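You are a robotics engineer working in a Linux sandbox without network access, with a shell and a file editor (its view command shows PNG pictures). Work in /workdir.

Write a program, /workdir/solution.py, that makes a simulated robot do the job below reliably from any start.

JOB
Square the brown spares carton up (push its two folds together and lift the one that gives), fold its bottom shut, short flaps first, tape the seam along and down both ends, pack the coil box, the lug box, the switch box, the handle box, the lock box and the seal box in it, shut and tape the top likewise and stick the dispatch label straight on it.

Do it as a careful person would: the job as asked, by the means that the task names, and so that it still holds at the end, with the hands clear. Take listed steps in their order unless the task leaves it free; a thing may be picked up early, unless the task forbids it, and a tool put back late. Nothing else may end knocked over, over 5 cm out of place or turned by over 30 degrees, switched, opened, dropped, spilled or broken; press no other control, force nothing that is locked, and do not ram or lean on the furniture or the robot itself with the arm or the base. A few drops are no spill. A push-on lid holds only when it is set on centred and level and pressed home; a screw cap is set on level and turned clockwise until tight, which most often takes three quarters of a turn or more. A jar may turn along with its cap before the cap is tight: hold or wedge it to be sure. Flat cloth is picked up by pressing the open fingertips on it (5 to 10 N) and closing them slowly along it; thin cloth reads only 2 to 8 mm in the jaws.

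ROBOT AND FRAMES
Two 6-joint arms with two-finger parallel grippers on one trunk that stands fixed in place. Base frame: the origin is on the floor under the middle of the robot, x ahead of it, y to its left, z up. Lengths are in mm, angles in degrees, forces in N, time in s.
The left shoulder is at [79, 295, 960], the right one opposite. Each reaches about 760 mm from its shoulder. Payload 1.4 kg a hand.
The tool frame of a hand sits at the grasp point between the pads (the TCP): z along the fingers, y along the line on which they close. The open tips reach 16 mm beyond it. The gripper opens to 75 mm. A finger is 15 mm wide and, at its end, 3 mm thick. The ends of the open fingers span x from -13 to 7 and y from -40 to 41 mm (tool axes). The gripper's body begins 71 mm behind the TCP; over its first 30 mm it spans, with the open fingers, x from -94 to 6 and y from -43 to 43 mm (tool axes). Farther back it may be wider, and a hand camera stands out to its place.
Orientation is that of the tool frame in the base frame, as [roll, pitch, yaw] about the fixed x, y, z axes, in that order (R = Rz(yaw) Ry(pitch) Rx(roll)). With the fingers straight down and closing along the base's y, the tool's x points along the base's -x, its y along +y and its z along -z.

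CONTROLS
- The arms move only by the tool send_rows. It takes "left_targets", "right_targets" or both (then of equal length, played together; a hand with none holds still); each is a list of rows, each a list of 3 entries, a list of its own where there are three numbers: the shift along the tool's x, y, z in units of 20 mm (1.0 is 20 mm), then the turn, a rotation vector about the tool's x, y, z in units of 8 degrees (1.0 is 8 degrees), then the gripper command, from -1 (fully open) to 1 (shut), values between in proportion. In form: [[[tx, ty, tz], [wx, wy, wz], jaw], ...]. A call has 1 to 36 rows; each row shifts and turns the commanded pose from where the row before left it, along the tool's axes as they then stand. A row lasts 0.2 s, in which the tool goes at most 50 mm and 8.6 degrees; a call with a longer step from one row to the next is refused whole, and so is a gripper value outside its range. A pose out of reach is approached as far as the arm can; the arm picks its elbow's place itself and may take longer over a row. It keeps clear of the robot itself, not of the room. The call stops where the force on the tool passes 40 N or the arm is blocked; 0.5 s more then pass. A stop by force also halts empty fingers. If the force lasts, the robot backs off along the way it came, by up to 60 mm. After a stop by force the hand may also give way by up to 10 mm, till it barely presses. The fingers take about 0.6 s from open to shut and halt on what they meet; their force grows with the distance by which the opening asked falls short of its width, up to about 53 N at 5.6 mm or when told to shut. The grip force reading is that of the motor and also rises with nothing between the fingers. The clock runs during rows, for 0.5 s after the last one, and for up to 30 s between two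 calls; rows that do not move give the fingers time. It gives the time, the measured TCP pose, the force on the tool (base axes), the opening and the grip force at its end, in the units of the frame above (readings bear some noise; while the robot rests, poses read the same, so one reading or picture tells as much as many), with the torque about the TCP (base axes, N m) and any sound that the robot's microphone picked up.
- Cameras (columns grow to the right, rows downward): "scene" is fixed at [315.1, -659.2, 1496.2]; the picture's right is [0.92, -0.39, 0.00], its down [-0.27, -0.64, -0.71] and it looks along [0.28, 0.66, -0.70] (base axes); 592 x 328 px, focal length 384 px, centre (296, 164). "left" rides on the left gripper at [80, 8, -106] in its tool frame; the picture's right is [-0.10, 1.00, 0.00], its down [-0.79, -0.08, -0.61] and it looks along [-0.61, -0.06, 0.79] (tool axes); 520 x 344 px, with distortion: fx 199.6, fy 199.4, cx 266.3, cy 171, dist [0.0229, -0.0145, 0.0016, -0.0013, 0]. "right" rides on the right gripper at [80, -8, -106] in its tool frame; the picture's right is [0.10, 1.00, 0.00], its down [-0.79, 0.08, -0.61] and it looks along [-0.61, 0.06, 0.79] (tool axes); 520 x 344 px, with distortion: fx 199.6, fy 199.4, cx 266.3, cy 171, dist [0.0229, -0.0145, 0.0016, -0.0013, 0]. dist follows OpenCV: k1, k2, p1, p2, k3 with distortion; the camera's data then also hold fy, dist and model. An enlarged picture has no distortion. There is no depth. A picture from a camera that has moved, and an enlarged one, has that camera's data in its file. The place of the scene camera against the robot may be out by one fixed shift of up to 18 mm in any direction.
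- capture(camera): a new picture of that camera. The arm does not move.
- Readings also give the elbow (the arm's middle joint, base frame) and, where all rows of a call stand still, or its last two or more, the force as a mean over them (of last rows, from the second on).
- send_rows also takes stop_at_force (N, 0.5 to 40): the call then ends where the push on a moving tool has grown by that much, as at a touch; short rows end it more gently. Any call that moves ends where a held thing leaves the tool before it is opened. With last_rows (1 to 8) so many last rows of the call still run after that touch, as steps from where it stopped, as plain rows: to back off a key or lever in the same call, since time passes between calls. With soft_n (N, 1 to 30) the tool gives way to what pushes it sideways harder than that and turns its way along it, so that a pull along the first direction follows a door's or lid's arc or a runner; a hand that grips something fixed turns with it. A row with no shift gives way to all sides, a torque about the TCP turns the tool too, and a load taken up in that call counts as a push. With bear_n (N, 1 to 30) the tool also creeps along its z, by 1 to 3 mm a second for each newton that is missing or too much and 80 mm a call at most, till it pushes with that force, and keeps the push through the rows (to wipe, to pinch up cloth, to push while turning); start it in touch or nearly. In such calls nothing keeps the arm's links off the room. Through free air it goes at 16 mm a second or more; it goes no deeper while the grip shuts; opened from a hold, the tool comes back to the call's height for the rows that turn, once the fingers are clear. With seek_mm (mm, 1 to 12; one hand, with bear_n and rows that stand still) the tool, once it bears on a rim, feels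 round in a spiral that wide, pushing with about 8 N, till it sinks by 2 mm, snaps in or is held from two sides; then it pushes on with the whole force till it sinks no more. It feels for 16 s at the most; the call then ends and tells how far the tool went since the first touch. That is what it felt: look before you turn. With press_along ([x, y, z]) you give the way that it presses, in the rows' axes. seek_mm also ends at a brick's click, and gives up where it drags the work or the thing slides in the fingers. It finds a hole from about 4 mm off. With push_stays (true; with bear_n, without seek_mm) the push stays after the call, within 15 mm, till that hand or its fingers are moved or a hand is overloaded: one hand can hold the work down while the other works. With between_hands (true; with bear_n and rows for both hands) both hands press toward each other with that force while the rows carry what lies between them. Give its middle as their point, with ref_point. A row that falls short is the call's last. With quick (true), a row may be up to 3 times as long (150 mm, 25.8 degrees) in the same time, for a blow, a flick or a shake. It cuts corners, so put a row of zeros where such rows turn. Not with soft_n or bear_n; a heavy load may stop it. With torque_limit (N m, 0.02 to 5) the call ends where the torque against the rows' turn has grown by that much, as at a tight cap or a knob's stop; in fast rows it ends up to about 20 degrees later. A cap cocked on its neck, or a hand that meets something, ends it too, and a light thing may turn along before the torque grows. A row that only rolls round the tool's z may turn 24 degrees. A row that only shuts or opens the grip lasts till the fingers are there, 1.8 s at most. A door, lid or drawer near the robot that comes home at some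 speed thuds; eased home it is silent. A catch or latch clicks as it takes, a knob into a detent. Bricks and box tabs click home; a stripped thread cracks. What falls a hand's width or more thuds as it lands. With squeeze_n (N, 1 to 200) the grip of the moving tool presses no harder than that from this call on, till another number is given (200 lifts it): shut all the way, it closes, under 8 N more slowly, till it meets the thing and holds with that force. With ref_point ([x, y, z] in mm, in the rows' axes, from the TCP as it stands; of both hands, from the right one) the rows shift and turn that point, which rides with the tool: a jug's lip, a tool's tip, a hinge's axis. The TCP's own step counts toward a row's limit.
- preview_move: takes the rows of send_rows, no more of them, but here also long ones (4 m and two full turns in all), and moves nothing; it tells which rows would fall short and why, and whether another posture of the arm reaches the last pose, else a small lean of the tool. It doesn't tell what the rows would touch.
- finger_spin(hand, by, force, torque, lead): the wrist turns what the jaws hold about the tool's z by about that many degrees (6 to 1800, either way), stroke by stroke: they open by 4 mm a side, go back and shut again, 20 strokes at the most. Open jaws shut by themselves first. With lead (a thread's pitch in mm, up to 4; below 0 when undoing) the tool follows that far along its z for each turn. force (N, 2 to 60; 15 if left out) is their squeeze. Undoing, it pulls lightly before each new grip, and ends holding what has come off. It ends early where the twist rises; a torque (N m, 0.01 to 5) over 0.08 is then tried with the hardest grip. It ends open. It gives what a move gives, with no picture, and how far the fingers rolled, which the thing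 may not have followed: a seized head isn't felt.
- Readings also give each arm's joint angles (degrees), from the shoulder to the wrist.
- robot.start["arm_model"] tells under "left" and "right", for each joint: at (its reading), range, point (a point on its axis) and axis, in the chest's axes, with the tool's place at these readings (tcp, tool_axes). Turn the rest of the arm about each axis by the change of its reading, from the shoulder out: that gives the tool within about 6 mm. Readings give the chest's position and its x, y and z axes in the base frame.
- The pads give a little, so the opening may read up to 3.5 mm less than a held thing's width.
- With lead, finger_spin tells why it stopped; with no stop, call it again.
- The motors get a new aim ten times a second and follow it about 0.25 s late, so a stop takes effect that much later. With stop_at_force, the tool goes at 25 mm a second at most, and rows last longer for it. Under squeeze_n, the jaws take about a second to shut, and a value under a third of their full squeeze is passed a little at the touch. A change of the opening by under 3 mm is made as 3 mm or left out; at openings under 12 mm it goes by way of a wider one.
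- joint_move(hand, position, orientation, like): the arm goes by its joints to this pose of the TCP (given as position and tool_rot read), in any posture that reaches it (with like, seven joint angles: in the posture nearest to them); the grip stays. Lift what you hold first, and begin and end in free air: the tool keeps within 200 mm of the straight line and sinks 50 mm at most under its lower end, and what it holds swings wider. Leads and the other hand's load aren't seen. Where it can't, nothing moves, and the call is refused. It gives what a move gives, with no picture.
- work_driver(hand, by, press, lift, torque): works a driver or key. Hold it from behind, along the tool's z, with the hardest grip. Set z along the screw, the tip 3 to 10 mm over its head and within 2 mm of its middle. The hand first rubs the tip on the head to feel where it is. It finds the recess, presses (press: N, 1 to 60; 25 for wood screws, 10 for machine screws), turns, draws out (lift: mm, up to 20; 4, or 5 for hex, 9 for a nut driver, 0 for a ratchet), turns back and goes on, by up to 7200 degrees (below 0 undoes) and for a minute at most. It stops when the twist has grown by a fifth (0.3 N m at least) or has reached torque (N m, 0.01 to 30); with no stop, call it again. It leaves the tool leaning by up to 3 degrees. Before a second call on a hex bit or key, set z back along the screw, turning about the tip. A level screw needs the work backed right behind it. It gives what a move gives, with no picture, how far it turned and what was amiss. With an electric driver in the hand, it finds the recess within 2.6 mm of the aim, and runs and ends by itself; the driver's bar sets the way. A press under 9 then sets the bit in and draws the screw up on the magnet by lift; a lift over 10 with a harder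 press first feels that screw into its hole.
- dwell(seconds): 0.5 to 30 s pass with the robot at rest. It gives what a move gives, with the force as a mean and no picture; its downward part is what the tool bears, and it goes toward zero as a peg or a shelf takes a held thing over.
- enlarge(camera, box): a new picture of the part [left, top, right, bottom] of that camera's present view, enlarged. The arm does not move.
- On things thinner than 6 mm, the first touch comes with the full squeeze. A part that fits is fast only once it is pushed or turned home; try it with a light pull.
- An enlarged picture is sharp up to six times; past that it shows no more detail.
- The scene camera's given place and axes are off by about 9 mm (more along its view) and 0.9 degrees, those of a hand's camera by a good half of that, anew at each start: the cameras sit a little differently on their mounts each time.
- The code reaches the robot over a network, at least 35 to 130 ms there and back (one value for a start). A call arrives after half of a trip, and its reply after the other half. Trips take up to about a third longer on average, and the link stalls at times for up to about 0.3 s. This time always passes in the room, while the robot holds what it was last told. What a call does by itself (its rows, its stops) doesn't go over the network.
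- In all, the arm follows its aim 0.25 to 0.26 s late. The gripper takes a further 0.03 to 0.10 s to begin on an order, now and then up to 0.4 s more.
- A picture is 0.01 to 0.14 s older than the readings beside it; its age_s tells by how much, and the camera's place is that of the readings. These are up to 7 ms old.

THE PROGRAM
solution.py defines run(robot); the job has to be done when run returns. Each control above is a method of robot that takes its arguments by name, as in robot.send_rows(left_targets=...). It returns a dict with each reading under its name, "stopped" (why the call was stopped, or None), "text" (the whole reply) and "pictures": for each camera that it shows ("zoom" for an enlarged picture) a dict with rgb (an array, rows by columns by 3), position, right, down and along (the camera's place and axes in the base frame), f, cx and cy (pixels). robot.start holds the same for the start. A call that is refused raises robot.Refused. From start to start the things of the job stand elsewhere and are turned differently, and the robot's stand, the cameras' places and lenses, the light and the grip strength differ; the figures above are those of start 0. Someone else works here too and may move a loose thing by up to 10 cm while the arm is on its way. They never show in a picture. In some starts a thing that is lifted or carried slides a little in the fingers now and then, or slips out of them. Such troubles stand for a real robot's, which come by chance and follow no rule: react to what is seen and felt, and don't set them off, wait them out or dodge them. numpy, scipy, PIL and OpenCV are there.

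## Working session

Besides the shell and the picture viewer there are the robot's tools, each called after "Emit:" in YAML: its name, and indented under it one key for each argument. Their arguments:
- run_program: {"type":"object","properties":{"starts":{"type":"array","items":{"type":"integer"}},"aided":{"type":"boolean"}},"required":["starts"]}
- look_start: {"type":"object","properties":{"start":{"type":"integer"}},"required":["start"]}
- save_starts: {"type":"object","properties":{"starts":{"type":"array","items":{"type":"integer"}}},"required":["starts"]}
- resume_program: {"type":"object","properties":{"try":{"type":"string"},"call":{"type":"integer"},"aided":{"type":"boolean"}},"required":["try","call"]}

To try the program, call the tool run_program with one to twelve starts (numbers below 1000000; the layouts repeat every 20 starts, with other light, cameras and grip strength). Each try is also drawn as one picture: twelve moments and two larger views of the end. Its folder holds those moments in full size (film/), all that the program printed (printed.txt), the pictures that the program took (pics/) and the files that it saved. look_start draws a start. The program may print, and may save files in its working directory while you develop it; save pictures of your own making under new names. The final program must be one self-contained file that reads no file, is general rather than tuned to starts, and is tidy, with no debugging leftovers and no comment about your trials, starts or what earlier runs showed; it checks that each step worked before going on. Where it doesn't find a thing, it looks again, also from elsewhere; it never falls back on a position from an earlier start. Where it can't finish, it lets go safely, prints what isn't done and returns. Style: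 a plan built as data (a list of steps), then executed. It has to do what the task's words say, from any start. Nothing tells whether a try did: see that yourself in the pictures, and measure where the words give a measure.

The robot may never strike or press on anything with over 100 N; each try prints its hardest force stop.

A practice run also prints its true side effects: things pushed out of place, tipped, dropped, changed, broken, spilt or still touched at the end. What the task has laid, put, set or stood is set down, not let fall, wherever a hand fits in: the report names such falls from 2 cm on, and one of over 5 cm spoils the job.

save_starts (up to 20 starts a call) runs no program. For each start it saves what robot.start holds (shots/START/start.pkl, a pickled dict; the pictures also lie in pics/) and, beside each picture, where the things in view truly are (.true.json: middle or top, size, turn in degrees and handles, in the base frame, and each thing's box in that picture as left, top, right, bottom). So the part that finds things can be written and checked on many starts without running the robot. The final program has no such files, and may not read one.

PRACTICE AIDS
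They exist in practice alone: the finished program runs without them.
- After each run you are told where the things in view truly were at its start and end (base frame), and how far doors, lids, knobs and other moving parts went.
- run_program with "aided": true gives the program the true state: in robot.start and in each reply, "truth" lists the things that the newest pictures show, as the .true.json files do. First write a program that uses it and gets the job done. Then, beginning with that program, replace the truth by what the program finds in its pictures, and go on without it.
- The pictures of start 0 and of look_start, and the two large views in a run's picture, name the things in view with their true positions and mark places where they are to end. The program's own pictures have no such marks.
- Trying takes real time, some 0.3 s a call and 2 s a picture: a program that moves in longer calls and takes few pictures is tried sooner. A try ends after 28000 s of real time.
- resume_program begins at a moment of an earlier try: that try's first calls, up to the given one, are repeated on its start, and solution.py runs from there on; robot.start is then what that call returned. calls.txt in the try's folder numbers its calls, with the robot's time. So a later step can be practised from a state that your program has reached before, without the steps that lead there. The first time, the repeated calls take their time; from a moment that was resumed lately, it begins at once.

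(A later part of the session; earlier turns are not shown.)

Emit:
run_program:
  starts: [78,83,84,85,86,87,88,89,90,91]
  aided: true

```text
start 78: the program ran to its end; ended at 1919 s after 1197 calls; force stops 0; side effects: none; picture: runs/097_start78/film.png
truly, at the start (base frame, mm): brown spares carton middle [504.0, -191.0, 742.0], turned -93.0 degrees; coil box middle [515.0, 125.0, 759.0], turned -159.0 degrees; brown spares carton inside top [459.0, -189.0, 818.0], turned -93.0 degrees; lug box middle [670.0, 185.0, 757.0], turned 63.0 degrees; switch box middle [425.0, 175.0, 755.0], turned -39.0 degrees; handle box middle [622.0, 1.0, 754.0], turned 22.0 degrees; lock box middle [422.0, 70.0, 753.0], turned 39.0 degrees; seal box middle [525.0, 10.0, 752.0], turned 61.0 degrees; dispatch label middle [711.0, 37.0, 815.0], turned -87.0 degrees; brown spares carton front bottom flap middle [415.0, -187.0, 742.0], turned to 0.0 degrees (shut 90.0, open 0.0); brown spares carton left bottom flap middle [421.0, -152.0, 748.0], turned to 0.0 degrees (shut 90.0, open 0.0); brown spares carton back bottom flap middle [408.0, -337.0, 751.0], turned to 0.0 degrees (shut 90.0, open 0.0); brown spares carton left wall middle [506.0, -156.0, 748.0], turned to 2.0 degrees (shut 90.0, open 0.0); brown spares carton back wall middle [496.0, -341.0, 751.0], turned to 178.0 degrees (shut 90.0, open 0.0); brown spares carton left top flap middle [590.0, -160.0, 748.0], turned to 0.0 degrees (shut 90.0, open 0.0); brown spares carton front top flap middle [593.0, -196.0, 742.0], turned to 0.0 degrees (shut 90.0, open 0.0)
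truly, at the end (base frame, mm): brown spares carton middle [473.0, -70.0, 792.0], turned -34.0 degrees; seal box middle [511.0, -150.0, 759.0], turned -124.0 degrees; dispatch label middle [458.0, -95.0, 845.0], turned -128.0 degrees; brown spares carton back top flap middle [414.0, -169.0, 843.0], turned to 90.2 degrees (shut 90.0, open 0.0); brown spares carton left top flap middle [373.0, -92.0, 839.0], turned to 90.0 degrees (shut 90.0, open 0.0); brown spares carton back wall middle [392.0, -200.0, 792.0], turned to 92.6 degrees (shut 90.0, open 0.0); brown spares carton left wall middle [340.0, -72.0, 792.0], turned to 87.4 degrees (shut 90.0, open 0.0); brown spares carton right top flap middle [493.0, -178.0, 839.0], turned to 90.3 degrees (shut 90.0, open 0.0); brown spares carton front top flap middle [452.0, -101.0, 843.0], turned to 90.3 degrees (shut 90.0, open 0.0); brown spares carton back bottom flap middle [414.0, -169.0, 742.0], turned to 90.0 degrees (shut 90.0, open 0.0); brown spares carton right wall middle [525.0, -198.0, 792.0], turned to 87.4 degrees (shut 90.0, open 0.0)
truly, parts that move: brown spares carton front bottom flap turns from 90 (shut) to 0 (open) degrees: 0 at the start, 0 to 90.4 on the way, 90 at the end; brown spares carton left bottom flap turns from 90 (shut) to 0 (open) degrees: 0 at the start, 0 to 150.2 on the way, 89.7 at the end; brown spares carton back bottom flap turns from 90 (shut) to 0 (open) degrees: 0 at the start, 0 to 90.3 on the way, 90 at the end; brown spares carton left wall turns from 90 (shut) to 0 (open) degrees: 2 at the start, 2 to 103 on the way, 87.4 at the end; brown spares carton back wall turns from 90 (shut) to 0 (open) degrees: 178 at the start, 45 to 178 on the way, 92.6 at the end; brown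 spares carton left top flap turns from 90 (shut) to 0 (open) degrees: 0 at the start, 0 to 143.6 on the way, 90 at the end; brown spares carton front top flap turns from 90 (shut) to 0 (open) degrees: 0 at the start, 0 to 90.3 on the way, 90.3 at the end; brown spares carton back top flap turns from 90 (shut) to 0 (open) degrees: 0 at the start, 0 to 90.3 on the way, 90.2 at the end

start 83: the program ran to its end; ended at 2205 s after 1310 calls; force stops 1, the hardest at 40 N; side effects: none; picture: runs/097_start83/film.png
truly, at the start (base frame, mm): brown spares carton middle [504.0, -62.0, 742.0], turned -91.0 degrees; coil box middle [543.0, 224.0, 759.0], turned 28.0 degrees; brown spares carton inside top [459.0, -61.0, 818.0], turned -91.0 degrees; lug box middle [555.0, 121.0, 757.0], turned -178.0 degrees; switch box middle [622.0, 124.0, 755.0], turned 11.0 degrees; handle box middle [501.0, 379.0, 754.0], turned 161.0 degrees; lock box middle [386.0, 300.0, 753.0], turned 24.0 degrees; seal box middle [449.0, 172.0, 752.0], turned 78.0 degrees; dispatch label middle [644.0, 253.0, 815.0], turned -85.0 degrees; brown spares carton front bottom flap middle [415.0, -61.0, 742.0], turned to 0.0 degrees (shut 90.0, open 0.0); brown spares carton left bottom flap middle [419.0, -25.0, 748.0], turned to 0.0 degrees (shut 90.0, open 0.0); brown spares carton back bottom flap middle [413.0, -210.0, 751.0], turned to 0.0 degrees (shut 90.0, open 0.0); brown spares carton left wall middle [504.0, -26.0, 748.0], turned to 2.0 degrees (shut 90.0, open 0.0); brown spares carton back wall middle [502.0, -211.0, 751.0], turned to 178.0 degrees (shut 90.0, open 0.0); brown spares carton left top flap middle [589.0, -27.0, 748.0], turned to 0.0 degrees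 (shut 90.0, open 0.0); brown spares carton front top flap middle [593.0, -62.0, 742.0], turned to 0.0 degrees (shut 90.0, open 0.0)
truly, at the end (base frame, mm): brown spares carton middle [471.0, -80.0, 792.0], turned -35.0 degrees; seal box middle [511.0, -163.0, 759.0], turned 54.0 degrees; dispatch label middle [446.0, -118.0, 845.0], turned -127.0 degrees; brown spares carton back top flap middle [404.0, -175.0, 843.0], turned to 90.3 degrees (shut 90.0, open 0.0); brown spares carton back wall middle [382.0, -206.0, 792.0], turned to 90.3 degrees (shut 90.0, open 0.0); brown spares carton left top flap middle [366.0, -100.0, 839.0], turned to 89.9 degrees (shut 90.0, open 0.0); brown spares carton right top flap middle [486.0, -186.0, 839.0], turned to 89.9 degrees (shut 90.0, open 0.0); brown spares carton front top flap middle [449.0, -111.0, 843.0], turned to 90.2 degrees (shut 90.0, open 0.0); brown spares carton left wall middle [335.0, -78.0, 792.0], turned to 89.7 degrees (shut 90.0, open 0.0); brown spares carton left bottom flap middle [366.0, -100.0, 745.0], turned to 89.7 degrees (shut 90.0, open 0.0); brown spares carton right wall middle [518.0, -208.0, 792.0], turned to 89.7 degrees (shut 90.0, open 0.0)
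truly, parts that move: brown spares carton front bottom flap turns from 90 (shut) to 0 (open) degrees: 0 at the start, 0 to 90.5 on the way, 90 at the end; brown spares carton left bottom flap turns from 90 (shut) to 0 (open) degrees: 0 at the start, 0 to 151.8 on the way, 89.7 at the end; brown spares carton back bottom flap turns from 90 (shut) to 0 (open) degrees: 0 at the start, 0 to 90.4 on the way, 90 at the end; brown spares carton left wall turns from 90 (shut) to 0 (open) degrees: 2 at the start, 2 to 102.1 on the way, 89.7 at the end; brown spares carton back wall turns from 90 (shut) to 0 (open) degrees: 178 at the start, 45 to 178 on the way, 90.3 at the end; brown spares carton left top flap turns from 90 (shut) to 0 (open) degrees: 0 at the start, 0 to 143.6 on the way, 89.9 at the end; brown spares carton front top flap turns from 90 (shut) to 0 (open) degrees: 0 at the start, 0 to 90.3 on the way, 90.2 at the end; brown spares carton back top flap turns from 90 (shut) to 0 (open) degrees: 0 at the start, 0 to 90.3 on the way, 90.3 at the end

start 84: the program ran to its end; ended at 2535 s after 1540 calls; force stops 1, the hardest at 40 N; side effects: none; picture: runs/097_start84/film.png
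truly, at the start (base frame, mm): brown spares carton middle [432.0, -178.0, 742.0], turned -59.0 degrees; coil box middle [429.0, 105.0, 759.0], turned 74.0 degrees; brown spares carton inside top [394.0, -201.0, 818.0], turned -59.0 degrees; lug box middle [565.0, 81.0, 757.0], turned 92.0 degrees; switch box middle [570.0, 300.0, 755.0], turned -180.0 degrees; handle box middle [360.0, -18.0, 754.0], turned -90.0 degrees; lock box middle [365.0, 205.0, 753.0], turned -146.0 degrees; seal box middle [337.0, 109.0, 752.0], turned -66.0 degrees; dispatch label middle [654.0, 66.0, 815.0], turned -95.0 degrees; brown spares carton left bottom flap middle [341.0, -191.0, 748.0], turned to 0.0 degrees (shut 90.0, open 0.0); brown spares carton front bottom flap middle [356.0, -223.0, 742.0], turned to 0.0 degrees (shut 90.0, open 0.0); brown spares carton left wall middle [414.0, -148.0, 748.0], turned to 2.0 degrees (shut 90.0, open 0.0); brown spares carton back bottom flap middle [433.0, -352.0, 751.0], turned to 0.0 degrees (shut 90.0, open 0.0); brown spares carton left top flap middle [487.0, -104.0, 748.0], turned to 0.0 degrees (shut 90.0, open 0.0); brown spares carton back wall middle [509.0, -306.0, 751.0], turned to 178.0 degrees (shut 90.0, open 0.0); brown spares carton front top flap middle [508.0, -132.0, 742.0], turned to 0.0 degrees (shut 90.0, open 0.0)
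truly, at the end (base frame, mm): brown spares carton middle [472.0, -72.0, 792.0], turned -34.0 degrees; seal box middle [517.0, -156.0, 759.0], turned -124.0 degrees; dispatch label middle [454.0, -113.0, 845.0], turned -124.0 degrees; brown spares carton back top flap middle [413.0, -171.0, 843.0], turned to 90.3 degrees (shut 90.0, open 0.0); brown spares carton left top flap middle [372.0, -94.0, 839.0], turned to 89.9 degrees (shut 90.0, open 0.0); brown spares carton back wall middle [391.0, -202.0, 792.0], turned to 92.5 degrees (shut 90.0, open 0.0); brown spares carton right top flap middle [492.0, -180.0, 839.0], turned to 89.9 degrees (shut 90.0, open 0.0); brown spares carton front top flap middle [451.0, -103.0, 843.0], turned to 90.2 degrees (shut 90.0, open 0.0); brown spares carton left wall middle [339.0, -74.0, 792.0], turned to 87.5 degrees (shut 90.0, open 0.0); brown spares carton back bottom flap middle [413.0, -171.0, 742.0], turned to 90.0 degrees (shut 90.0, open 0.0); brown spares carton right wall middle [524.0, -200.0, 792.0], turned to 87.5 degrees (shut 90.0, open 0.0)
truly, parts that move: brown spares carton left bottom flap turns from 90 (shut) to 0 (open) degrees: 0 at the start, 0 to 150.3 on the way, 89.7 at the end; brown spares carton front bottom flap turns from 90 (shut) to 0 (open) degrees: 0 at the start, 0 to 90.4 on the way, 90 at the end; brown spares carton left wall turns from 90 (shut) to 0 (open) degrees: 2 at the start, 2 to 101 on the way, 87.5 at the end; brown spares carton back bottom flap turns from 90 (shut) to 0 (open) degrees: 0 at the start, 0 to 90.3 on the way, 90 at the end; brown spares carton left top flap turns from 90 (shut) to 0 (open) degrees: 0 at the start, -2.1 to 143.6 on the way, 89.9 at the end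; brown spares carton back wall turns from 90 (shut) to 0 (open) degrees: 178 at the start, 45 to 178 on the way, 92.5 at the end; brown spares carton front top flap turns from 90 (shut) to 0 (open) degrees: 0 at the start, 0 to 90.3 on the way, 90.2 at the end; brown spares carton back top flap turns from 90 (shut) to 0 (open) degrees: 0 at the start, -0.5 to 90.3 on the way, 90.3 at the end

start 85: the program ran to its end; ended at 1989 s after 1187 calls; force stops 0; side effects: none; picture: runs/097_start85/film.png
truly, at the start (base frame, mm): brown spares carton middle [520.0, -180.0, 742.0], turned -92.0 degrees; coil box middle [556.0, 253.0, 759.0], turned -175.0 degrees; brown spares carton inside top [475.0, -178.0, 818.0], turned -92.0 degrees; lug box middle [531.0, 6.0, 757.0], turned -16.0 degrees; switch box middle [646.0, 160.0, 755.0], turned 164.0 degrees; handle box middle [419.0, 165.0, 754.0], turned -153.0 degrees; lock box middle [434.0, 65.0, 753.0], turned -102.0 degrees; seal box middle [452.0, -4.0, 752.0], turned 55.0 degrees; dispatch label middle [680.0, 4.0, 815.0], turned -60.0 degrees; brown spares carton front bottom flap middle [431.0, -177.0, 742.0], turned to 0.0 degrees (shut 90.0, open 0.0); brown spares carton back bottom flap middle [426.0, -327.0, 751.0], turned to 0.0 degrees (shut 90.0, open 0.0); brown spares carton left bottom flap middle [436.0, -142.0, 748.0], turned to 0.0 degrees (shut 90.0, open 0.0); brown spares carton back wall middle [515.0, -329.0, 751.0], turned to 178.0 degrees (shut 90.0, open 0.0); brown spares carton left wall middle [521.0, -144.0, 748.0], turned to 2.0 degrees (shut 90.0, open 0.0); brown spares carton right wall middle [514.0, -365.0, 744.0], turned to 2.0 degrees (shut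 90.0, open 0.0); brown spares carton front top flap middle [608.0, -182.0, 742.0], turned to 0.0 degrees (shut 90.0, open 0.0)
truly, at the end (base frame, mm): brown spares carton middle [464.0, -88.0, 792.0], turned -33.0 degrees; seal box middle [509.0, -170.0, 759.0], turned -121.0 degrees; dispatch label middle [446.0, -129.0, 845.0], turned -121.0 degrees; brown spares carton back top flap middle [404.0, -186.0, 843.0], turned to 90.3 degrees (shut 90.0, open 0.0); brown spares carton left top flap middle [362.0, -113.0, 839.0], turned to 90.0 degrees (shut 90.0, open 0.0); brown spares carton back wall middle [383.0, -218.0, 792.0], turned to 90.7 degrees (shut 90.0, open 0.0); brown spares carton left wall middle [329.0, -93.0, 792.0], turned to 89.3 degrees (shut 90.0, open 0.0); brown spares carton front top flap middle [444.0, -120.0, 843.0], turned to 90.2 degrees (shut 90.0, open 0.0); brown spares carton right top flap middle [486.0, -193.0, 839.0], turned to 90.0 degrees (shut 90.0, open 0.0); brown spares carton back bottom flap middle [404.0, -186.0, 742.0], turned to 90.0 degrees (shut 90.0, open 0.0); brown spares carton right wall middle [518.0, -213.0, 792.0], turned to 89.3 degrees (shut 90.0, open 0.0)
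truly, parts that move: brown spares carton front bottom flap turns from 90 (shut) to 0 (open) degrees: 0 at the start, 0 to 90.4 on the way, 90 at the end; brown spares carton back bottom flap turns from 90 (shut) to 0 (open) degrees: 0 at the start, 0 to 90.4 on the way, 90 at the end; brown spares carton left bottom flap turns from 90 (shut) to 0 (open) degrees: 0 at the start, 0 to 151.5 on the way, 89.7 at the end; brown spares carton back wall turns from 90 (shut) to 0 (open) degrees: 178 at the start, 45 to 178 on the way, 90.7 at the end; brown spares carton left wall turns from 90 (shut) to 0 (open) degrees: 2 at the start, 2 to 102.8 on the way, 89.3 at the end; brown spares carton right wall turns from 90 (shut) to 0 (open) degrees: 2 at the start, 2 to 135 on the way, 89.3 at the end; brown spares carton front top flap turns from 90 (shut) to 0 (open) degrees: 0 at the start, 0 to 90.3 on the way, 90.2 at the end; brown spares carton left top flap turns from 90 (shut) to 0 (open) degrees: 0 at the start, 0 to 143.4 on the way, 90 at the end

start 86: the program ran to its end; ended at 2160 s after 1315 calls; force stops 0; side effects: none; picture: runs/097_start86/film.png
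truly, at the start (base frame, mm): brown spares carton middle [520.0, -268.0, 742.0], turned -88.0 degrees; coil box middle [464.0, 77.0, 759.0], turned -10.0 degrees; brown spares carton inside top [476.0, -270.0, 818.0], turned -88.0 degrees; lug box middle [620.0, -49.0, 757.0], turned -61.0 degrees; switch box middle [547.0, 81.0, 755.0], turned 48.0 degrees; handle box middle [552.0, 213.0, 754.0], turned -30.0 degrees; lock box middle [514.0, -19.0, 753.0], turned -16.0 degrees; seal box middle [407.0, -3.0, 752.0], turned 99.0 degrees; dispatch label middle [695.0, 114.0, 815.0], turned -105.0 degrees; brown spares carton left bottom flap middle [434.0, -236.0, 748.0], turned to 0.0 degrees (shut 90.0, open 0.0); brown spares carton front bottom flap middle [431.0, -271.0, 742.0], turned to 0.0 degrees (shut 90.0, open 0.0); brown spares carton left wall middle [519.0, -233.0, 748.0], turned to 2.0 degrees (shut 90.0, open 0.0); brown spares carton back bottom flap middle [436.0, -421.0, 751.0], turned to 0.0 degrees (shut 90.0, open 0.0); brown spares carton back wall middle [525.0, -418.0, 751.0], turned to 178.0 degrees (shut 90.0, open 0.0); brown spares carton left top flap middle [604.0, -231.0, 748.0], turned to 0.0 degrees (shut 90.0, open 0.0); brown spares carton front top flap middle [609.0, -266.0, 742.0], turned to 0.0 degrees (shut 90.0, open 0.0)
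truly, at the end (base frame, mm): brown spares carton middle [472.0, -77.0, 792.0], turned -34.0 degrees; seal box middle [512.0, -162.0, 759.0], turned 55.0 degrees; dispatch label middle [453.0, -113.0, 845.0], turned -124.0 degrees; brown spares carton back top flap middle [412.0, -176.0, 843.0], turned to 90.2 degrees (shut 90.0, open 0.0); brown spares carton back wall middle [390.0, -208.0, 792.0], turned to 92.6 degrees (shut 90.0, open 0.0); brown spares carton left top flap middle [371.0, -99.0, 839.0], turned to 89.9 degrees (shut 90.0, open 0.0); brown spares carton right top flap middle [491.0, -185.0, 839.0], turned to 89.9 degrees (shut 90.0, open 0.0); brown spares carton front top flap middle [450.0, -109.0, 843.0], turned to 90.2 degrees (shut 90.0, open 0.0); brown spares carton left wall middle [339.0, -79.0, 792.0], turned to 87.4 degrees (shut 90.0, open 0.0); brown spares carton right wall middle [523.0, -206.0, 792.0], turned to 87.4 degrees (shut 90.0, open 0.0)
truly, parts that move: brown spares carton left bottom flap turns from 90 (shut) to 0 (open) degrees: 0 at the start, 0 to 149.5 on the way, 89.7 at the end; brown spares carton front bottom flap turns from 90 (shut) to 0 (open) degrees: 0 at the start, 0 to 90.3 on the way, 90 at the end; brown spares carton left wall turns from 90 (shut) to 0 (open) degrees: 2 at the start, 2 to 101.9 on the way, 87.4 at the end; brown spares carton back bottom flap turns from 90 (shut) to 0 (open) degrees: 0 at the start, 0 to 90.3 on the way, 90 at the end; brown spares carton back wall turns from 90 (shut) to 0 (open) degrees: 178 at the start, 45 to 178 on the way, 92.6 at the end; brown spares carton left top flap turns from 90 (shut) to 0 (open) degrees: 0 at the start, -2 to 143.6 on the way, 89.9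 at the end; brown spares carton front top flap turns from 90 (shut) to 0 (open) degrees: 0 at the start, 0 to 90.3 on the way, 90.2 at the end; brown spares carton back top flap turns from 90 (shut) to 0 (open) degrees: 0 at the start, -0.3 to 90.3 on the way, 90.2 at the end

start 87: the program ran to its end; ended at 1920 s after 1141 calls; force stops 0; side effects: none; picture: runs/097_start87/film.png
truly, at the start (base frame, mm): brown spares carton middle [430.0, -90.0, 742.0], turned -90.0 degrees; coil box middle [488.0, 293.0, 759.0], turned -1.0 degrees; brown spares carton inside top [385.0, -90.0, 818.0], turned -90.0 degrees; lug box middle [342.0, 326.0, 757.0], turned 164.0 degrees; switch box middle [434.0, 60.0, 755.0], turned 12.0 degrees; handle box middle [275.0, 266.0, 754.0], turned -1.0 degrees; lock box middle [288.0, 160.0, 753.0], turned 34.0 degrees; seal box middle [414.0, 139.0, 752.0], turned 17.0 degrees; dispatch label middle [590.0, 130.0, 815.0], turned -90.0 degrees; brown spares carton left bottom flap middle [345.0, -55.0, 748.0], turned to 0.0 degrees (shut 90.0, open 0.0); brown spares carton front bottom flap middle [341.0, -90.0, 742.0], turned to 0.0 degrees (shut 90.0, open 0.0); brown spares carton left wall middle [430.0, -55.0, 748.0], turned to 2.0 degrees (shut 90.0, open 0.0); brown spares carton back bottom flap middle [341.0, -240.0, 751.0], turned to 0.0 degrees (shut 90.0, open 0.0); brown spares carton back wall middle [430.0, -240.0, 751.0], turned to 178.0 degrees (shut 90.0, open 0.0); brown spares carton left top flap middle [515.0, -55.0, 748.0], turned to 0.0 degrees (shut 90.0, open 0.0); brown spares carton front top flap middle [519.0, -90.0, 742.0], turned to 0.0 degrees (shut 90.0, open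 0.0)
truly, at the end (base frame, mm): brown spares carton middle [460.0, -75.0, 792.0], turned -35.0 degrees; dispatch label middle [439.0, -117.0, 845.0], turned -125.0 degrees; brown spares carton back top flap middle [400.0, -174.0, 843.0], turned to 90.3 degrees (shut 90.0, open 0.0); brown spares carton back wall middle [378.0, -205.0, 792.0], turned to 92.6 degrees (shut 90.0, open 0.0); brown spares carton left top flap middle [359.0, -97.0, 839.0], turned to 90.0 degrees (shut 90.0, open 0.0); brown spares carton right top flap middle [479.0, -183.0, 839.0], turned to 90.1 degrees (shut 90.0, open 0.0); brown spares carton front top flap middle [438.0, -107.0, 843.0], turned to 90.3 degrees (shut 90.0, open 0.0); brown spares carton left wall middle [327.0, -77.0, 792.0], turned to 87.4 degrees (shut 90.0, open 0.0); brown spares carton right wall middle [511.0, -204.0, 792.0], turned to 87.4 degrees (shut 90.0, open 0.0)
truly, parts that move: brown spares carton left bottom flap turns from 90 (shut) to 0 (open) degrees: 0 at the start, 0 to 152.5 on the way, 89.7 at the end; brown spares carton front bottom flap turns from 90 (shut) to 0 (open) degrees: 0 at the start, 0 to 90.4 on the way, 90 at the end; brown spares carton left wall turns from 90 (shut) to 0 (open) degrees: 2 at the start, 2 to 102.2 on the way, 87.4 at the end; brown spares carton back bottom flap turns from 90 (shut) to 0 (open) degrees: 0 at the start, 0 to 90.3 on the way, 90 at the end; brown spares carton back wall turns from 90 (shut) to 0 (open) degrees: 178 at the start, 45 to 178 on the way, 92.6 at the end; brown spares carton left top flap turns from 90 (shut) to 0 (open) degrees: 0 at the start, -1.9 to 143.5 on the way, 90 at the end; brown spares carton front top flap turns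 from 90 (shut) to 0 (open) degrees: 0 at the start, 0 to 90.3 on the way, 90.3 at the end; brown spares carton back top flap turns from 90 (shut) to 0 (open) degrees: 0 at the start, 0 to 90.3 on the way, 90.3 at the end

start 88: the program ran to its end; ended at 1937 s after 1158 calls; force stops 0; side effects: none; picture: runs/097_start88/film.png
truly, at the start (base frame, mm): brown spares carton middle [444.0, -76.0, 742.0], turned -75.0 degrees; coil box middle [467.0, 178.0, 759.0], turned 159.0 degrees; brown spares carton inside top [401.0, -88.0, 818.0], turned -75.0 degrees; lug box middle [581.0, 239.0, 757.0], turned 72.0 degrees; switch box middle [602.0, 9.0, 755.0], turned -126.0 degrees; handle box middle [410.0, 379.0, 754.0], turned 63.0 degrees; lock box middle [517.0, 337.0, 753.0], turned -123.0 degrees; seal box middle [363.0, 180.0, 752.0], turned -20.0 degrees; dispatch label middle [620.0, 129.0, 815.0], turned -96.0 degrees; brown spares carton left bottom flap middle [353.0, -64.0, 748.0], turned to 0.0 degrees (shut 90.0, open 0.0); brown spares carton front bottom flap middle [358.0, -99.0, 742.0], turned to 0.0 degrees (shut 90.0, open 0.0); brown spares carton left wall middle [435.0, -42.0, 748.0], turned to 2.0 degrees (shut 90.0, open 0.0); brown spares carton back bottom flap middle [397.0, -244.0, 751.0], turned to 0.0 degrees (shut 90.0, open 0.0); brown spares carton back wall middle [483.0, -221.0, 751.0], turned to 178.0 degrees (shut 90.0, open 0.0); brown spares carton left top flap middle [517.0, -20.0, 748.0], turned to 0.0 degrees (shut 90.0, open 0.0); brown spares carton front top flap middle [530.0, -53.0, 742.0], turned to 0.0 degrees (shut 90.0, open 0.0)
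truly, at the end (base frame, mm): brown spares carton middle [468.0, -77.0, 792.0], turned -35.0 degrees; seal box middle [507.0, -160.0, 759.0], turned 55.0 degrees; dispatch label middle [448.0, -119.0, 845.0], turned -124.0 degrees; brown spares carton back top flap middle [408.0, -175.0, 843.0], turned to 90.2 degrees (shut 90.0, open 0.0); brown spares carton left top flap middle [367.0, -98.0, 839.0], turned to 89.9 degrees (shut 90.0, open 0.0); brown spares carton back wall middle [386.0, -206.0, 792.0], turned to 92.6 degrees (shut 90.0, open 0.0); brown spares carton right top flap middle [487.0, -185.0, 839.0], turned to 90.0 degrees (shut 90.0, open 0.0); brown spares carton front top flap middle [446.0, -108.0, 843.0], turned to 90.2 degrees (shut 90.0, open 0.0); brown spares carton left wall middle [335.0, -78.0, 792.0], turned to 87.4 degrees (shut 90.0, open 0.0); brown spares carton back bottom flap middle [408.0, -175.0, 742.0], turned to 90.0 degrees (shut 90.0, open 0.0); brown spares carton right wall middle [519.0, -205.0, 792.0], turned to 87.4 degrees (shut 90.0, open 0.0)
truly, parts that move: brown spares carton left bottom flap turns from 90 (shut) to 0 (open) degrees: 0 at the start, 0 to 153.7 on the way, 89.7 at the end; brown spares carton front bottom flap turns from 90 (shut) to 0 (open) degrees: 0 at the start, 0 to 90.4 on the way, 90 at the end; brown spares carton left wall turns from 90 (shut) to 0 (open) degrees: 2 at the start, 2 to 102 on the way, 87.4 at the end; brown spares carton back bottom flap turns from 90 (shut) to 0 (open) degrees: 0 at the start, 0 to 90.3 on the way, 90 at the end; brown spares carton back wall turns from 90 (shut) to 0 (open) degrees: 178 at the start, 45 to 178 on the way, 92.6 at the end; brown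 spares carton left top flap turns from 90 (shut) to 0 (open) degrees: 0 at the start, -0.6 to 143.6 on the way, 89.9 at the end; brown spares carton front top flap turns from 90 (shut) to 0 (open) degrees: 0 at the start, 0 to 90.3 on the way, 90.2 at the end; brown spares carton back top flap turns from 90 (shut) to 0 (open) degrees: 0 at the start, 0 to 90.3 on the way, 90.2 at the end

start 89: the program ran to its end; ended at 2928 s after 1722 calls; force stops 0; side effects: none; picture: runs/097_start89/film.png
truly, at the start (base frame, mm): brown spares carton middle [477.0, -241.0, 742.0], turned -77.0 degrees; coil box middle [449.0, 150.0, 759.0], turned 6.0 degrees; brown spares carton inside top [434.0, -250.0, 818.0], turned -77.0 degrees; lug box middle [576.0, 98.0, 757.0], turned 117.0 degrees; switch box middle [470.0, -58.0, 755.0], turned 173.0 degrees; handle box middle [336.0, 131.0, 754.0], turned -73.0 degrees; lock box middle [420.0, 55.0, 753.0], turned -129.0 degrees; seal box middle [327.0, -99.0, 752.0], turned 79.0 degrees; dispatch label middle [563.0, -22.0, 815.0], turned -85.0 degrees; brown spares carton left bottom flap middle [387.0, -225.0, 748.0], turned to 0.0 degrees (shut 90.0, open 0.0); brown spares carton front bottom flap middle [391.0, -260.0, 742.0], turned to 0.0 degrees (shut 90.0, open 0.0); brown spares carton left wall middle [470.0, -206.0, 748.0], turned to 2.0 degrees (shut 90.0, open 0.0); brown spares carton back bottom flap middle [424.0, -406.0, 751.0], turned to 0.0 degrees (shut 90.0, open 0.0); brown spares carton right bottom flap middle [435.0, -440.0, 744.0], turned to -0.0 degrees (shut 90.0, open 0.0); brown spares carton back wall middle [510.0, -387.0, 751.0], turned to 178.0 degrees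 (shut 90.0, open 0.0); brown spares carton left top flap middle [553.0, -188.0, 748.0], turned to 0.0 degrees (shut 90.0, open 0.0)
truly, at the end (base frame, mm): brown spares carton middle [455.0, -105.0, 792.0], turned -34.0 degrees; dispatch label middle [432.0, -148.0, 845.0], turned -122.0 degrees; brown spares carton back top flap middle [395.0, -204.0, 843.0], turned to 90.2 degrees (shut 90.0, open 0.0); brown spares carton left top flap middle [354.0, -128.0, 839.0], turned to 90.0 degrees (shut 90.0, open 0.0); brown spares carton back wall middle [374.0, -236.0, 792.0], turned to 92.6 degrees (shut 90.0, open 0.0); brown spares carton front top flap middle [433.0, -137.0, 843.0], turned to 90.3 degrees (shut 90.0, open 0.0); brown spares carton right top flap middle [474.0, -213.0, 839.0], turned to 90.0 degrees (shut 90.0, open 0.0); brown spares carton left wall middle [322.0, -108.0, 792.0], turned to 87.4 degrees (shut 90.0, open 0.0); brown spares carton right wall middle [507.0, -233.0, 792.0], turned to 87.4 degrees (shut 90.0, open 0.0)
truly, parts that move: brown spares carton left bottom flap turns from 90 (shut) to 0 (open) degrees: 0 at the start, 0 to 152.9 on the way, 89.7 at the end; brown spares carton front bottom flap turns from 90 (shut) to 0 (open) degrees: 0 at the start, 0 to 90.4 on the way, 90 at the end; brown spares carton left wall turns from 90 (shut) to 0 (open) degrees: 2 at the start, 2 to 102.6 on the way, 87.4 at the end; brown spares carton back bottom flap turns from 90 (shut) to 0 (open) degrees: 0 at the start, 0 to 90.3 on the way, 90 at the end; brown spares carton right bottom flap turns from 90 (shut) to 0 (open) degrees: -0 at the start, -0 to 148.1 on the way, 89.7 at the end; brown spares carton back wall turns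 from 90 (shut) to 0 (open) degrees: 178 at the start, 45 to 178 on the way, 92.6 at the end; brown spares carton left top flap turns from 90 (shut) to 0 (open) degrees: 0 at the start, -0.6 to 143.6 on the way, 90 at the end; brown spares carton front top flap turns from 90 (shut) to 0 (open) degrees: 0 at the start, 0 to 90.3 on the way, 90.3 at the end

start 90: the program ran to its end; ended at 1242 s after 773 calls; force stops 0; side effects: none; picture: runs/097_start90/film.png
truly, at the start (base frame, mm): brown spares carton middle [419.0, -220.0, 742.0], turned -73.0 degrees; coil box middle [455.0, 224.0, 759.0], turned -151.0 degrees; brown spares carton inside top [376.0, -233.0, 818.0], turned -73.0 degrees; lug box middle [335.0, 205.0, 757.0], turned 51.0 degrees; switch box middle [329.0, -35.0, 755.0], turned 64.0 degrees; handle box middle [565.0, 228.0, 754.0], turned 178.0 degrees; lock box middle [326.0, 67.0, 753.0], turned -156.0 degrees; seal box middle [410.0, -6.0, 752.0], turned 52.0 degrees; dispatch label middle [556.0, 57.0, 815.0], turned -76.0 degrees; brown spares carton left bottom flap middle [327.0, -211.0, 748.0], turned to 0.0 degrees (shut 90.0, open 0.0); brown spares carton front bottom flap middle [334.0, -246.0, 742.0], turned to 0.0 degrees (shut 90.0, open 0.0); brown spares carton left wall middle [409.0, -187.0, 748.0], turned to 2.0 degrees (shut 90.0, open 0.0); brown spares carton left top flap middle [490.0, -162.0, 748.0], turned to 0.0 degrees (shut 90.0, open 0.0); brown spares carton back bottom flap middle [377.0, -389.0, 751.0], turned to 0.0 degrees (shut 90.0, open 0.0); brown spares carton front top flap middle [504.0, -195.0, 742.0], turned to 0.0 degrees (shut 90.0, open 0.0); brown spares carton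 back wall middle [462.0, -364.0, 751.0], turned to 178.0 degrees (shut 90.0, open 0.0)
truly, at the end (base frame, mm): brown spares carton middle [483.0, -152.0, 792.0], turned -89.0 degrees; lug box middle [335.0, 205.0, 757.0], turned 51.0 degrees; switch box middle [423.0, 123.0, 755.0], turned -41.0 degrees; handle box middle [565.0, 228.0, 754.0], turned 178.0 degrees; lock box middle [328.0, 95.0, 753.0], turned 180.0 degrees; seal box middle [303.0, 297.0, 752.0], turned 20.0 degrees; dispatch label middle [556.0, 57.0, 815.0], turned -76.0 degrees; brown spares carton back top flap middle [329.0, -161.0, 881.0], turned to 0.0 degrees (shut 90.0, open 0.0); brown spares carton right top flap middle [408.0, -268.0, 877.0], turned to -0.0 degrees (shut 90.0, open 0.0); brown spares carton left top flap middle [404.0, -45.0, 877.0], turned to 0.0 degrees (shut 90.0, open 0.0); brown spares carton back wall middle [329.0, -161.0, 792.0], turned to 92.5 degrees (shut 90.0, open 0.0); brown spares carton right wall middle [408.0, -268.0, 792.0], turned to 87.5 degrees (shut 90.0, open 0.0); brown spares carton front top flap middle [483.0, -152.0, 881.0], turned to -0.6 degrees (shut 90.0, open 0.0); brown spares carton left wall middle [404.0, -45.0, 792.0], turned to 87.5 degrees (shut 90.0, open 0.0); brown spares carton right bottom flap middle [406.0, -230.0, 746.0], turned to 89.9 degrees (shut 90.0, open 0.0); label feeder middle [581.0, 63.0, 777.0], turned -76.0 degrees
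truly, parts that move: brown spares carton left bottom flap turns from 90 (shut) to 0 (open) degrees: 0 at the start, 0 to 152.2 on the way, 89.9 at the end; brown spares carton front bottom flap turns from 90 (shut) to 0 (open) degrees: 0 at the start, -0.3 to 90.4 on the way, 90.2 at the end; brown spares carton left wall turns from 90 (shut) to 0 (open) degrees: 2 at the start, 2 to 101.5 on the way, 87.5 at the end; brown spares carton left top flap turns from 90 (shut) to 0 (open) degrees: 0 at the start, 0 to 0 on the way, 0 at the end; brown spares carton back bottom flap turns from 90 (shut) to 0 (open) degrees: 0 at the start, -0.3 to 90.3 on the way, 90.2 at the end; brown spares carton front top flap turns from 90 (shut) to 0 (open) degrees: 0 at the start, -0.6 to 1.8 on the way, -0.6 at the end; brown spares carton back wall turns from 90 (shut) to 0 (open) degrees: 178 at the start, 45 to 178 on the way, 92.5 at the end; brown spares carton right bottom flap turns from 90 (shut) to 0 (open) degrees: -0 at the start, -0 to 147.7 on the way, 89.9 at the end
FAILED 19 pack the coil box

start 91: the program ran to its end; ended at 2391 s after 1397 calls; force stops 0; side effects: none; picture: runs/097_start91/film.png
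truly, at the start (base frame, mm): coil box middle [370.0, 344.0, 759.0], turned -166.0 degrees; brown spares carton inside top [471.0, -129.0, 818.0], turned -100.0 degrees; lug box middle [405.0, 119.0, 757.0], turned -59.0 degrees; switch box middle [307.0, 27.0, 755.0], turned -175.0 degrees; handle box middle [320.0, -107.0, 754.0], turned -141.0 degrees; lock box middle [565.0, 335.0, 753.0], turned 125.0 degrees; seal box middle [527.0, 257.0, 752.0], turned 76.0 degrees; dispatch label middle [566.0, 140.0, 815.0], turned -77.0 degrees; brown spares carton front bottom flap middle [427.0, -122.0, 742.0], turned to 0.0 degrees (shut 90.0, open 0.0); brown spares carton left bottom flap middle [437.0, -88.0, 748.0], turned to 0.0 degrees (shut 90.0, open 0.0); brown spares carton back bottom flap middle [402.0, -270.0, 751.0], turned to 0.0 degrees (shut 90.0, open 0.0); brown spares carton right bottom flap middle [400.0, -305.0, 744.0], turned to -0.0 degrees (shut 90.0, open 0.0); brown spares carton left wall middle [521.0, -102.0, 748.0], turned to 2.0 degrees (shut 90.0, open 0.0); brown spares carton back wall middle [490.0, -284.0, 751.0], turned to 178.0 degrees (shut 90.0, open 0.0); label feeder middle [591.0, 146.0, 777.0], turned -77.0 degrees; brown spares carton right wall middle [484.0, -319.0, 744.0], turned to 2.0 degrees (shut 90.0, open 0.0)
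truly, at the end (base frame, mm): brown spares carton middle [475.0, -74.0, 792.0], turned -34.0 degrees; seal box middle [518.0, -161.0, 759.0], turned 56.0 degrees; dispatch label middle [452.0, -114.0, 845.0], turned -125.0 degrees; brown spares carton back top flap middle [415.0, -173.0, 843.0], turned to 90.2 degrees (shut 90.0, open 0.0); brown spares carton left top flap middle [374.0, -97.0, 839.0], turned to 89.9 degrees (shut 90.0, open 0.0); brown spares carton back wall middle [394.0, -205.0, 792.0], turned to 92.5 degrees (shut 90.0, open 0.0); brown spares carton left wall middle [342.0, -76.0, 792.0], turned to 87.5 degrees (shut 90.0, open 0.0); brown spares carton right top flap middle [494.0, -183.0, 839.0], turned to 89.9 degrees (shut 90.0, open 0.0); brown spares carton front top flap middle [453.0, -106.0, 843.0], turned to 90.1 degrees (shut 90.0, open 0.0); label feeder middle [591.0, 145.0, 777.0], turned -77.0 degrees; brown spares carton right wall middle [526.0, -203.0, 792.0], turned to 87.5 degrees (shut 90.0, open 0.0)
truly, parts that move: brown spares carton front bottom flap turns from 90 (shut) to 0 (open) degrees: 0 at the start, 0 to 90.4 on the way, 90 at the end; brown spares carton left bottom flap turns from 90 (shut) to 0 (open) degrees: 0 at the start, 0 to 153.2 on the way, 89.7 at the end; brown spares carton back bottom flap turns from 90 (shut) to 0 (open) degrees: 0 at the start, 0 to 90.4 on the way, 90 at the end; brown spares carton right bottom flap turns from 90 (shut) to 0 (open) degrees: -0 at the start, -0 to 146.5 on the way, 89.7 at the end; brown spares carton left wall turns from 90 (shut) to 0 (open) degrees: 2 at the start, 2 to 100.7 on the way, 87.5 at the end; brown spares carton back wall turns from 90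 (shut) to 0 (open) degrees: 178 at the start, 45 to 178 on the way, 92.5 at the end; brown spares carton right wall turns from 90 (shut) to 0 (open) degrees: 2 at the start, 2 to 135 on the way, 87.5 at the end; brown spares carton left top flap turns from 90 (shut) to 0 (open) degrees: 0 at the start, -1.1 to 143.5 on the way, 89.9 at the end
```

```bash
cd /workdir/dev; N=40 ./sm 097_start90
```

```text
# 097_start90
== 0 find everything  #0
   hands off #38 l(274,231,1073) e(-14,14,-6) F(1,0,0) g0 r(274,-222,1072) e(-14,-5,-7) F(0,0,1) g0 lw=2 c(419,-220,742) -73 0
== 2 slide the flat carton into reach  #109
   seen (343,-263,-80) corner 2 lying (0,0,0,0) | true lw=2 c(346,-192,742) -80 0
   NOT OK
== 2 slide the flat carton into reach AGAIN 1 #124
== 12 tape the left half of the bottom  #343
  !! 370 674.1 {'heard': 'thud'}
   !! DROPPED (499,-325,1208)
   hands off #374 l(291,215,1082) e(1,-1,5) F(0,0,0) g0 r(491,-321,1192) e(6,-1,28) F(-1,0,0) g0 bb=90 fb=90 ft=1 lb=92 lw=87 c(391,-210,866) -34 90
== 19 pack the coil box  #611
   EXC done Trouble('there is no way to look into the carton') #673 ['packed', 'look_inside', 'needed']
== 19 pack the coil box AGAIN 1 #673
   EXC act Trouble('the coil box is not in view') #688 ['pack', 'lay_box_flat', 'locate_box']
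   EXC done Trouble('there is no way to look into the carton') #693 ['packed', 'look_inside', 'needed']
== 19 pack the coil box AGAIN 2 #693
   EXC act Trouble('the coil box is not in view') #708 ['pack', 'lay_box_flat', 'locate_box']
   EXC done Trouble('there is no way to look into the carton') #713 ['packed', 'look_inside', 'needed']
== 19 pack the coil box AGAIN 3 #713
   EXC act Trouble('the coil box is not in view') #728 ['pack', 'lay_box_flat', 'locate_box']
   EXC done Trouble('there is no way to look into the carton') #733 ['packed', 'look_inside', 'needed']
== 19 pack the coil box AGAIN 4 #733
   EXC act Trouble('the coil box is not in view') #748 ['pack', 'lay_box_flat', 'locate_box']
   EXC done Trouble('there is no way to look into the carton') #753 ['packed', 'look_inside', 'needed']
== 19 pack the coil box AGAIN 5 #753
   EXC act Trouble('the coil box is not in view') #768 ['pack', 'lay_box_flat', 'locate_box']
   EXC done Trouble('there is no way to look into the carton') #773 ['packed', 'look_inside', 'needed']
FAILED
```

```bash
cd /workdir/dev; wc -l src/*.py; cat src/75_packing.py
```

```text
   147 src/10_geometry.py
   350 src/20_arm.py
   214 src/25_things.py
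   145 src/30_camera.py
   192 src/35_finding.py
   144 src/37_calibration.py
   247 src/40_job.py
   234 src/50_boxes.py
   354 src/60_carton.py
   341 src/70_taping.py
    81 src/75_packing.py
   144 src/80_label.py
   123 src/90_plan.py
  2716 total
# ----------------------------------------------------------------------------------------------------- packing

FLOOR = 6.0


class Slot(NamedTuple):
    """A box's place in the carton, the hand that reaches it, and how that hand has to lean to fit in."""
    along: float
    across: float
    hand: str
    lean: float


SLOTS = {'coil': Slot(0, -33, 'right', 0), 'lug': Slot(7, 33, 'right', -2),
         'switch': Slot(-79, -31, 'right', 36), 'handle': Slot(-75, 31, 'right', 34),
         'lock': Slot(78, -31, 'left', 37), 'seal': Slot(81, 31, 'left', 37)}
# Height above a slot, shift towards the seam, shift backward for each degree of lean, and share of any extra lean.
DESCENT = ((190, 15, 1.5, 1), (140, 15, 0.25, 1), (95, 15, 0.25, 0.8), (52, 15, 0.25, 0.4), (44, 3, 0.03, 0), (0, 0, 0, 0))


def packing_ways(job, slot, box, held):
    """Ways to take a held box down the middle of the carton and aside to its slot."""
    arm, foot, side = getattr(job, slot.hand), job.carton.foot, np.sign(slot.across)
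    place = box.moved_to(slot.along, slot.across, 90)
    floor = max([FLOOR] + [other.raised + other.size[2] for other in job.packed.values() if place.overlap(other) > 0.1])
    R = foot.R @ spin(X, 8 if side > 0 else -5) @ fingers(90 - 90 * arm.side, slot.lean)
    corners = (Pose(R=R) @ held @ box.foot.inverse())(box.solids()[0])
    down = Pose(foot((slot.along, slot.across, floor)) - (*corners.mean(axis=0)[:2], corners[:, 2].min()), R)
    for lean in np.linspace(slot.lean, 38, 4):
        aims = [Aim(down.shifted(foot.R @ (-arm.side * back * slot.lean, -side * inward, height))
                    @ Pose(-90 * Z, spin(Y, share * (slot.lean - lean))) @ Pose(90 * Z))
                for height, inward, back, share in DESCENT]
        yield Way(arm, aims, job.rig.opening(arm) + 11, lean / 100, replace(place, raised=floor))


def packing_grasps(job, name, box, *tilts):
    """Ways to take a box across its narrow side as its slot calls for."""
    slot = SLOTS[name]
    ways = grasps(getattr(job, slot.hand), box, slot.lean + vec(0, 6, -6, 12), *tilts)
    return [way for way in ways if way.note == min(box.size[:2])]


def pack(job, name):
    if job.attempt > 1:
        job.things.pop(name, None)    # look for it afresh
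    lay_box_flat(job, name)
    for least in (0.45, 0, -9):
        if job.merit(packing_grasps(job, name, locate_box(job, name)), [name]) > least:
            break
        move_box(job, name)
    held = pick_box(job, name, lambda box: packing_grasps(job, name, box)).load.box
    way = needed(job.choose(packing_ways(job, SLOTS[name], held.stood, held.foot), ['carton'], []), f'put the {name} box in')
    put_box(job, way, 9 + 3 * job.attempt)
    job.packed[name] = way.note


def look_inside(job):
    """Bring the list of the boxes in the carton up to date."""
    carton, arm = job.carton, job.right
    ways = [Way(arm, [Aim.at(carton.foot((90, -15, 305)), carton.foot.R @ fingers(180 + toe, lean), part=arm.mount.p)],
                OPEN, lean / 20) for lean in (-12, -4) for toe in (0, 15)]
    job.begin(needed(job.choose(ways), 'look into the carton'))
    views = [job.cameras.take(arm)]
    job.rig.grip(arm, 0)    # shut, the fingers hide another part of the floor
    views.append(job.cameras.take(arm))
    cells = carton.foot.local(np.stack([MAP_X, MAP_Y, np.full_like(MAP_X, TABLE)], axis=-1))
    inside = (abs(cells[..., :2]) < (LENGTH / 2, WIDTH / 2)).all(axis=-1)
    for name in BOXES.keys() - job.things.keys():
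        box = find_box(views, name, inside, job.packed[name].raised if name in job.packed else FLOOR)
        job.packed.pop(name, None)
        if box:
            job.packed[name] = box.moved_to(*carton.foot.local(box.foot.p)[:2], box.yaw - carton.yaw)


def packed(job, name):
    see_carton(job)
    look_inside(job)
    job.rest()
    return name in job.packed
```

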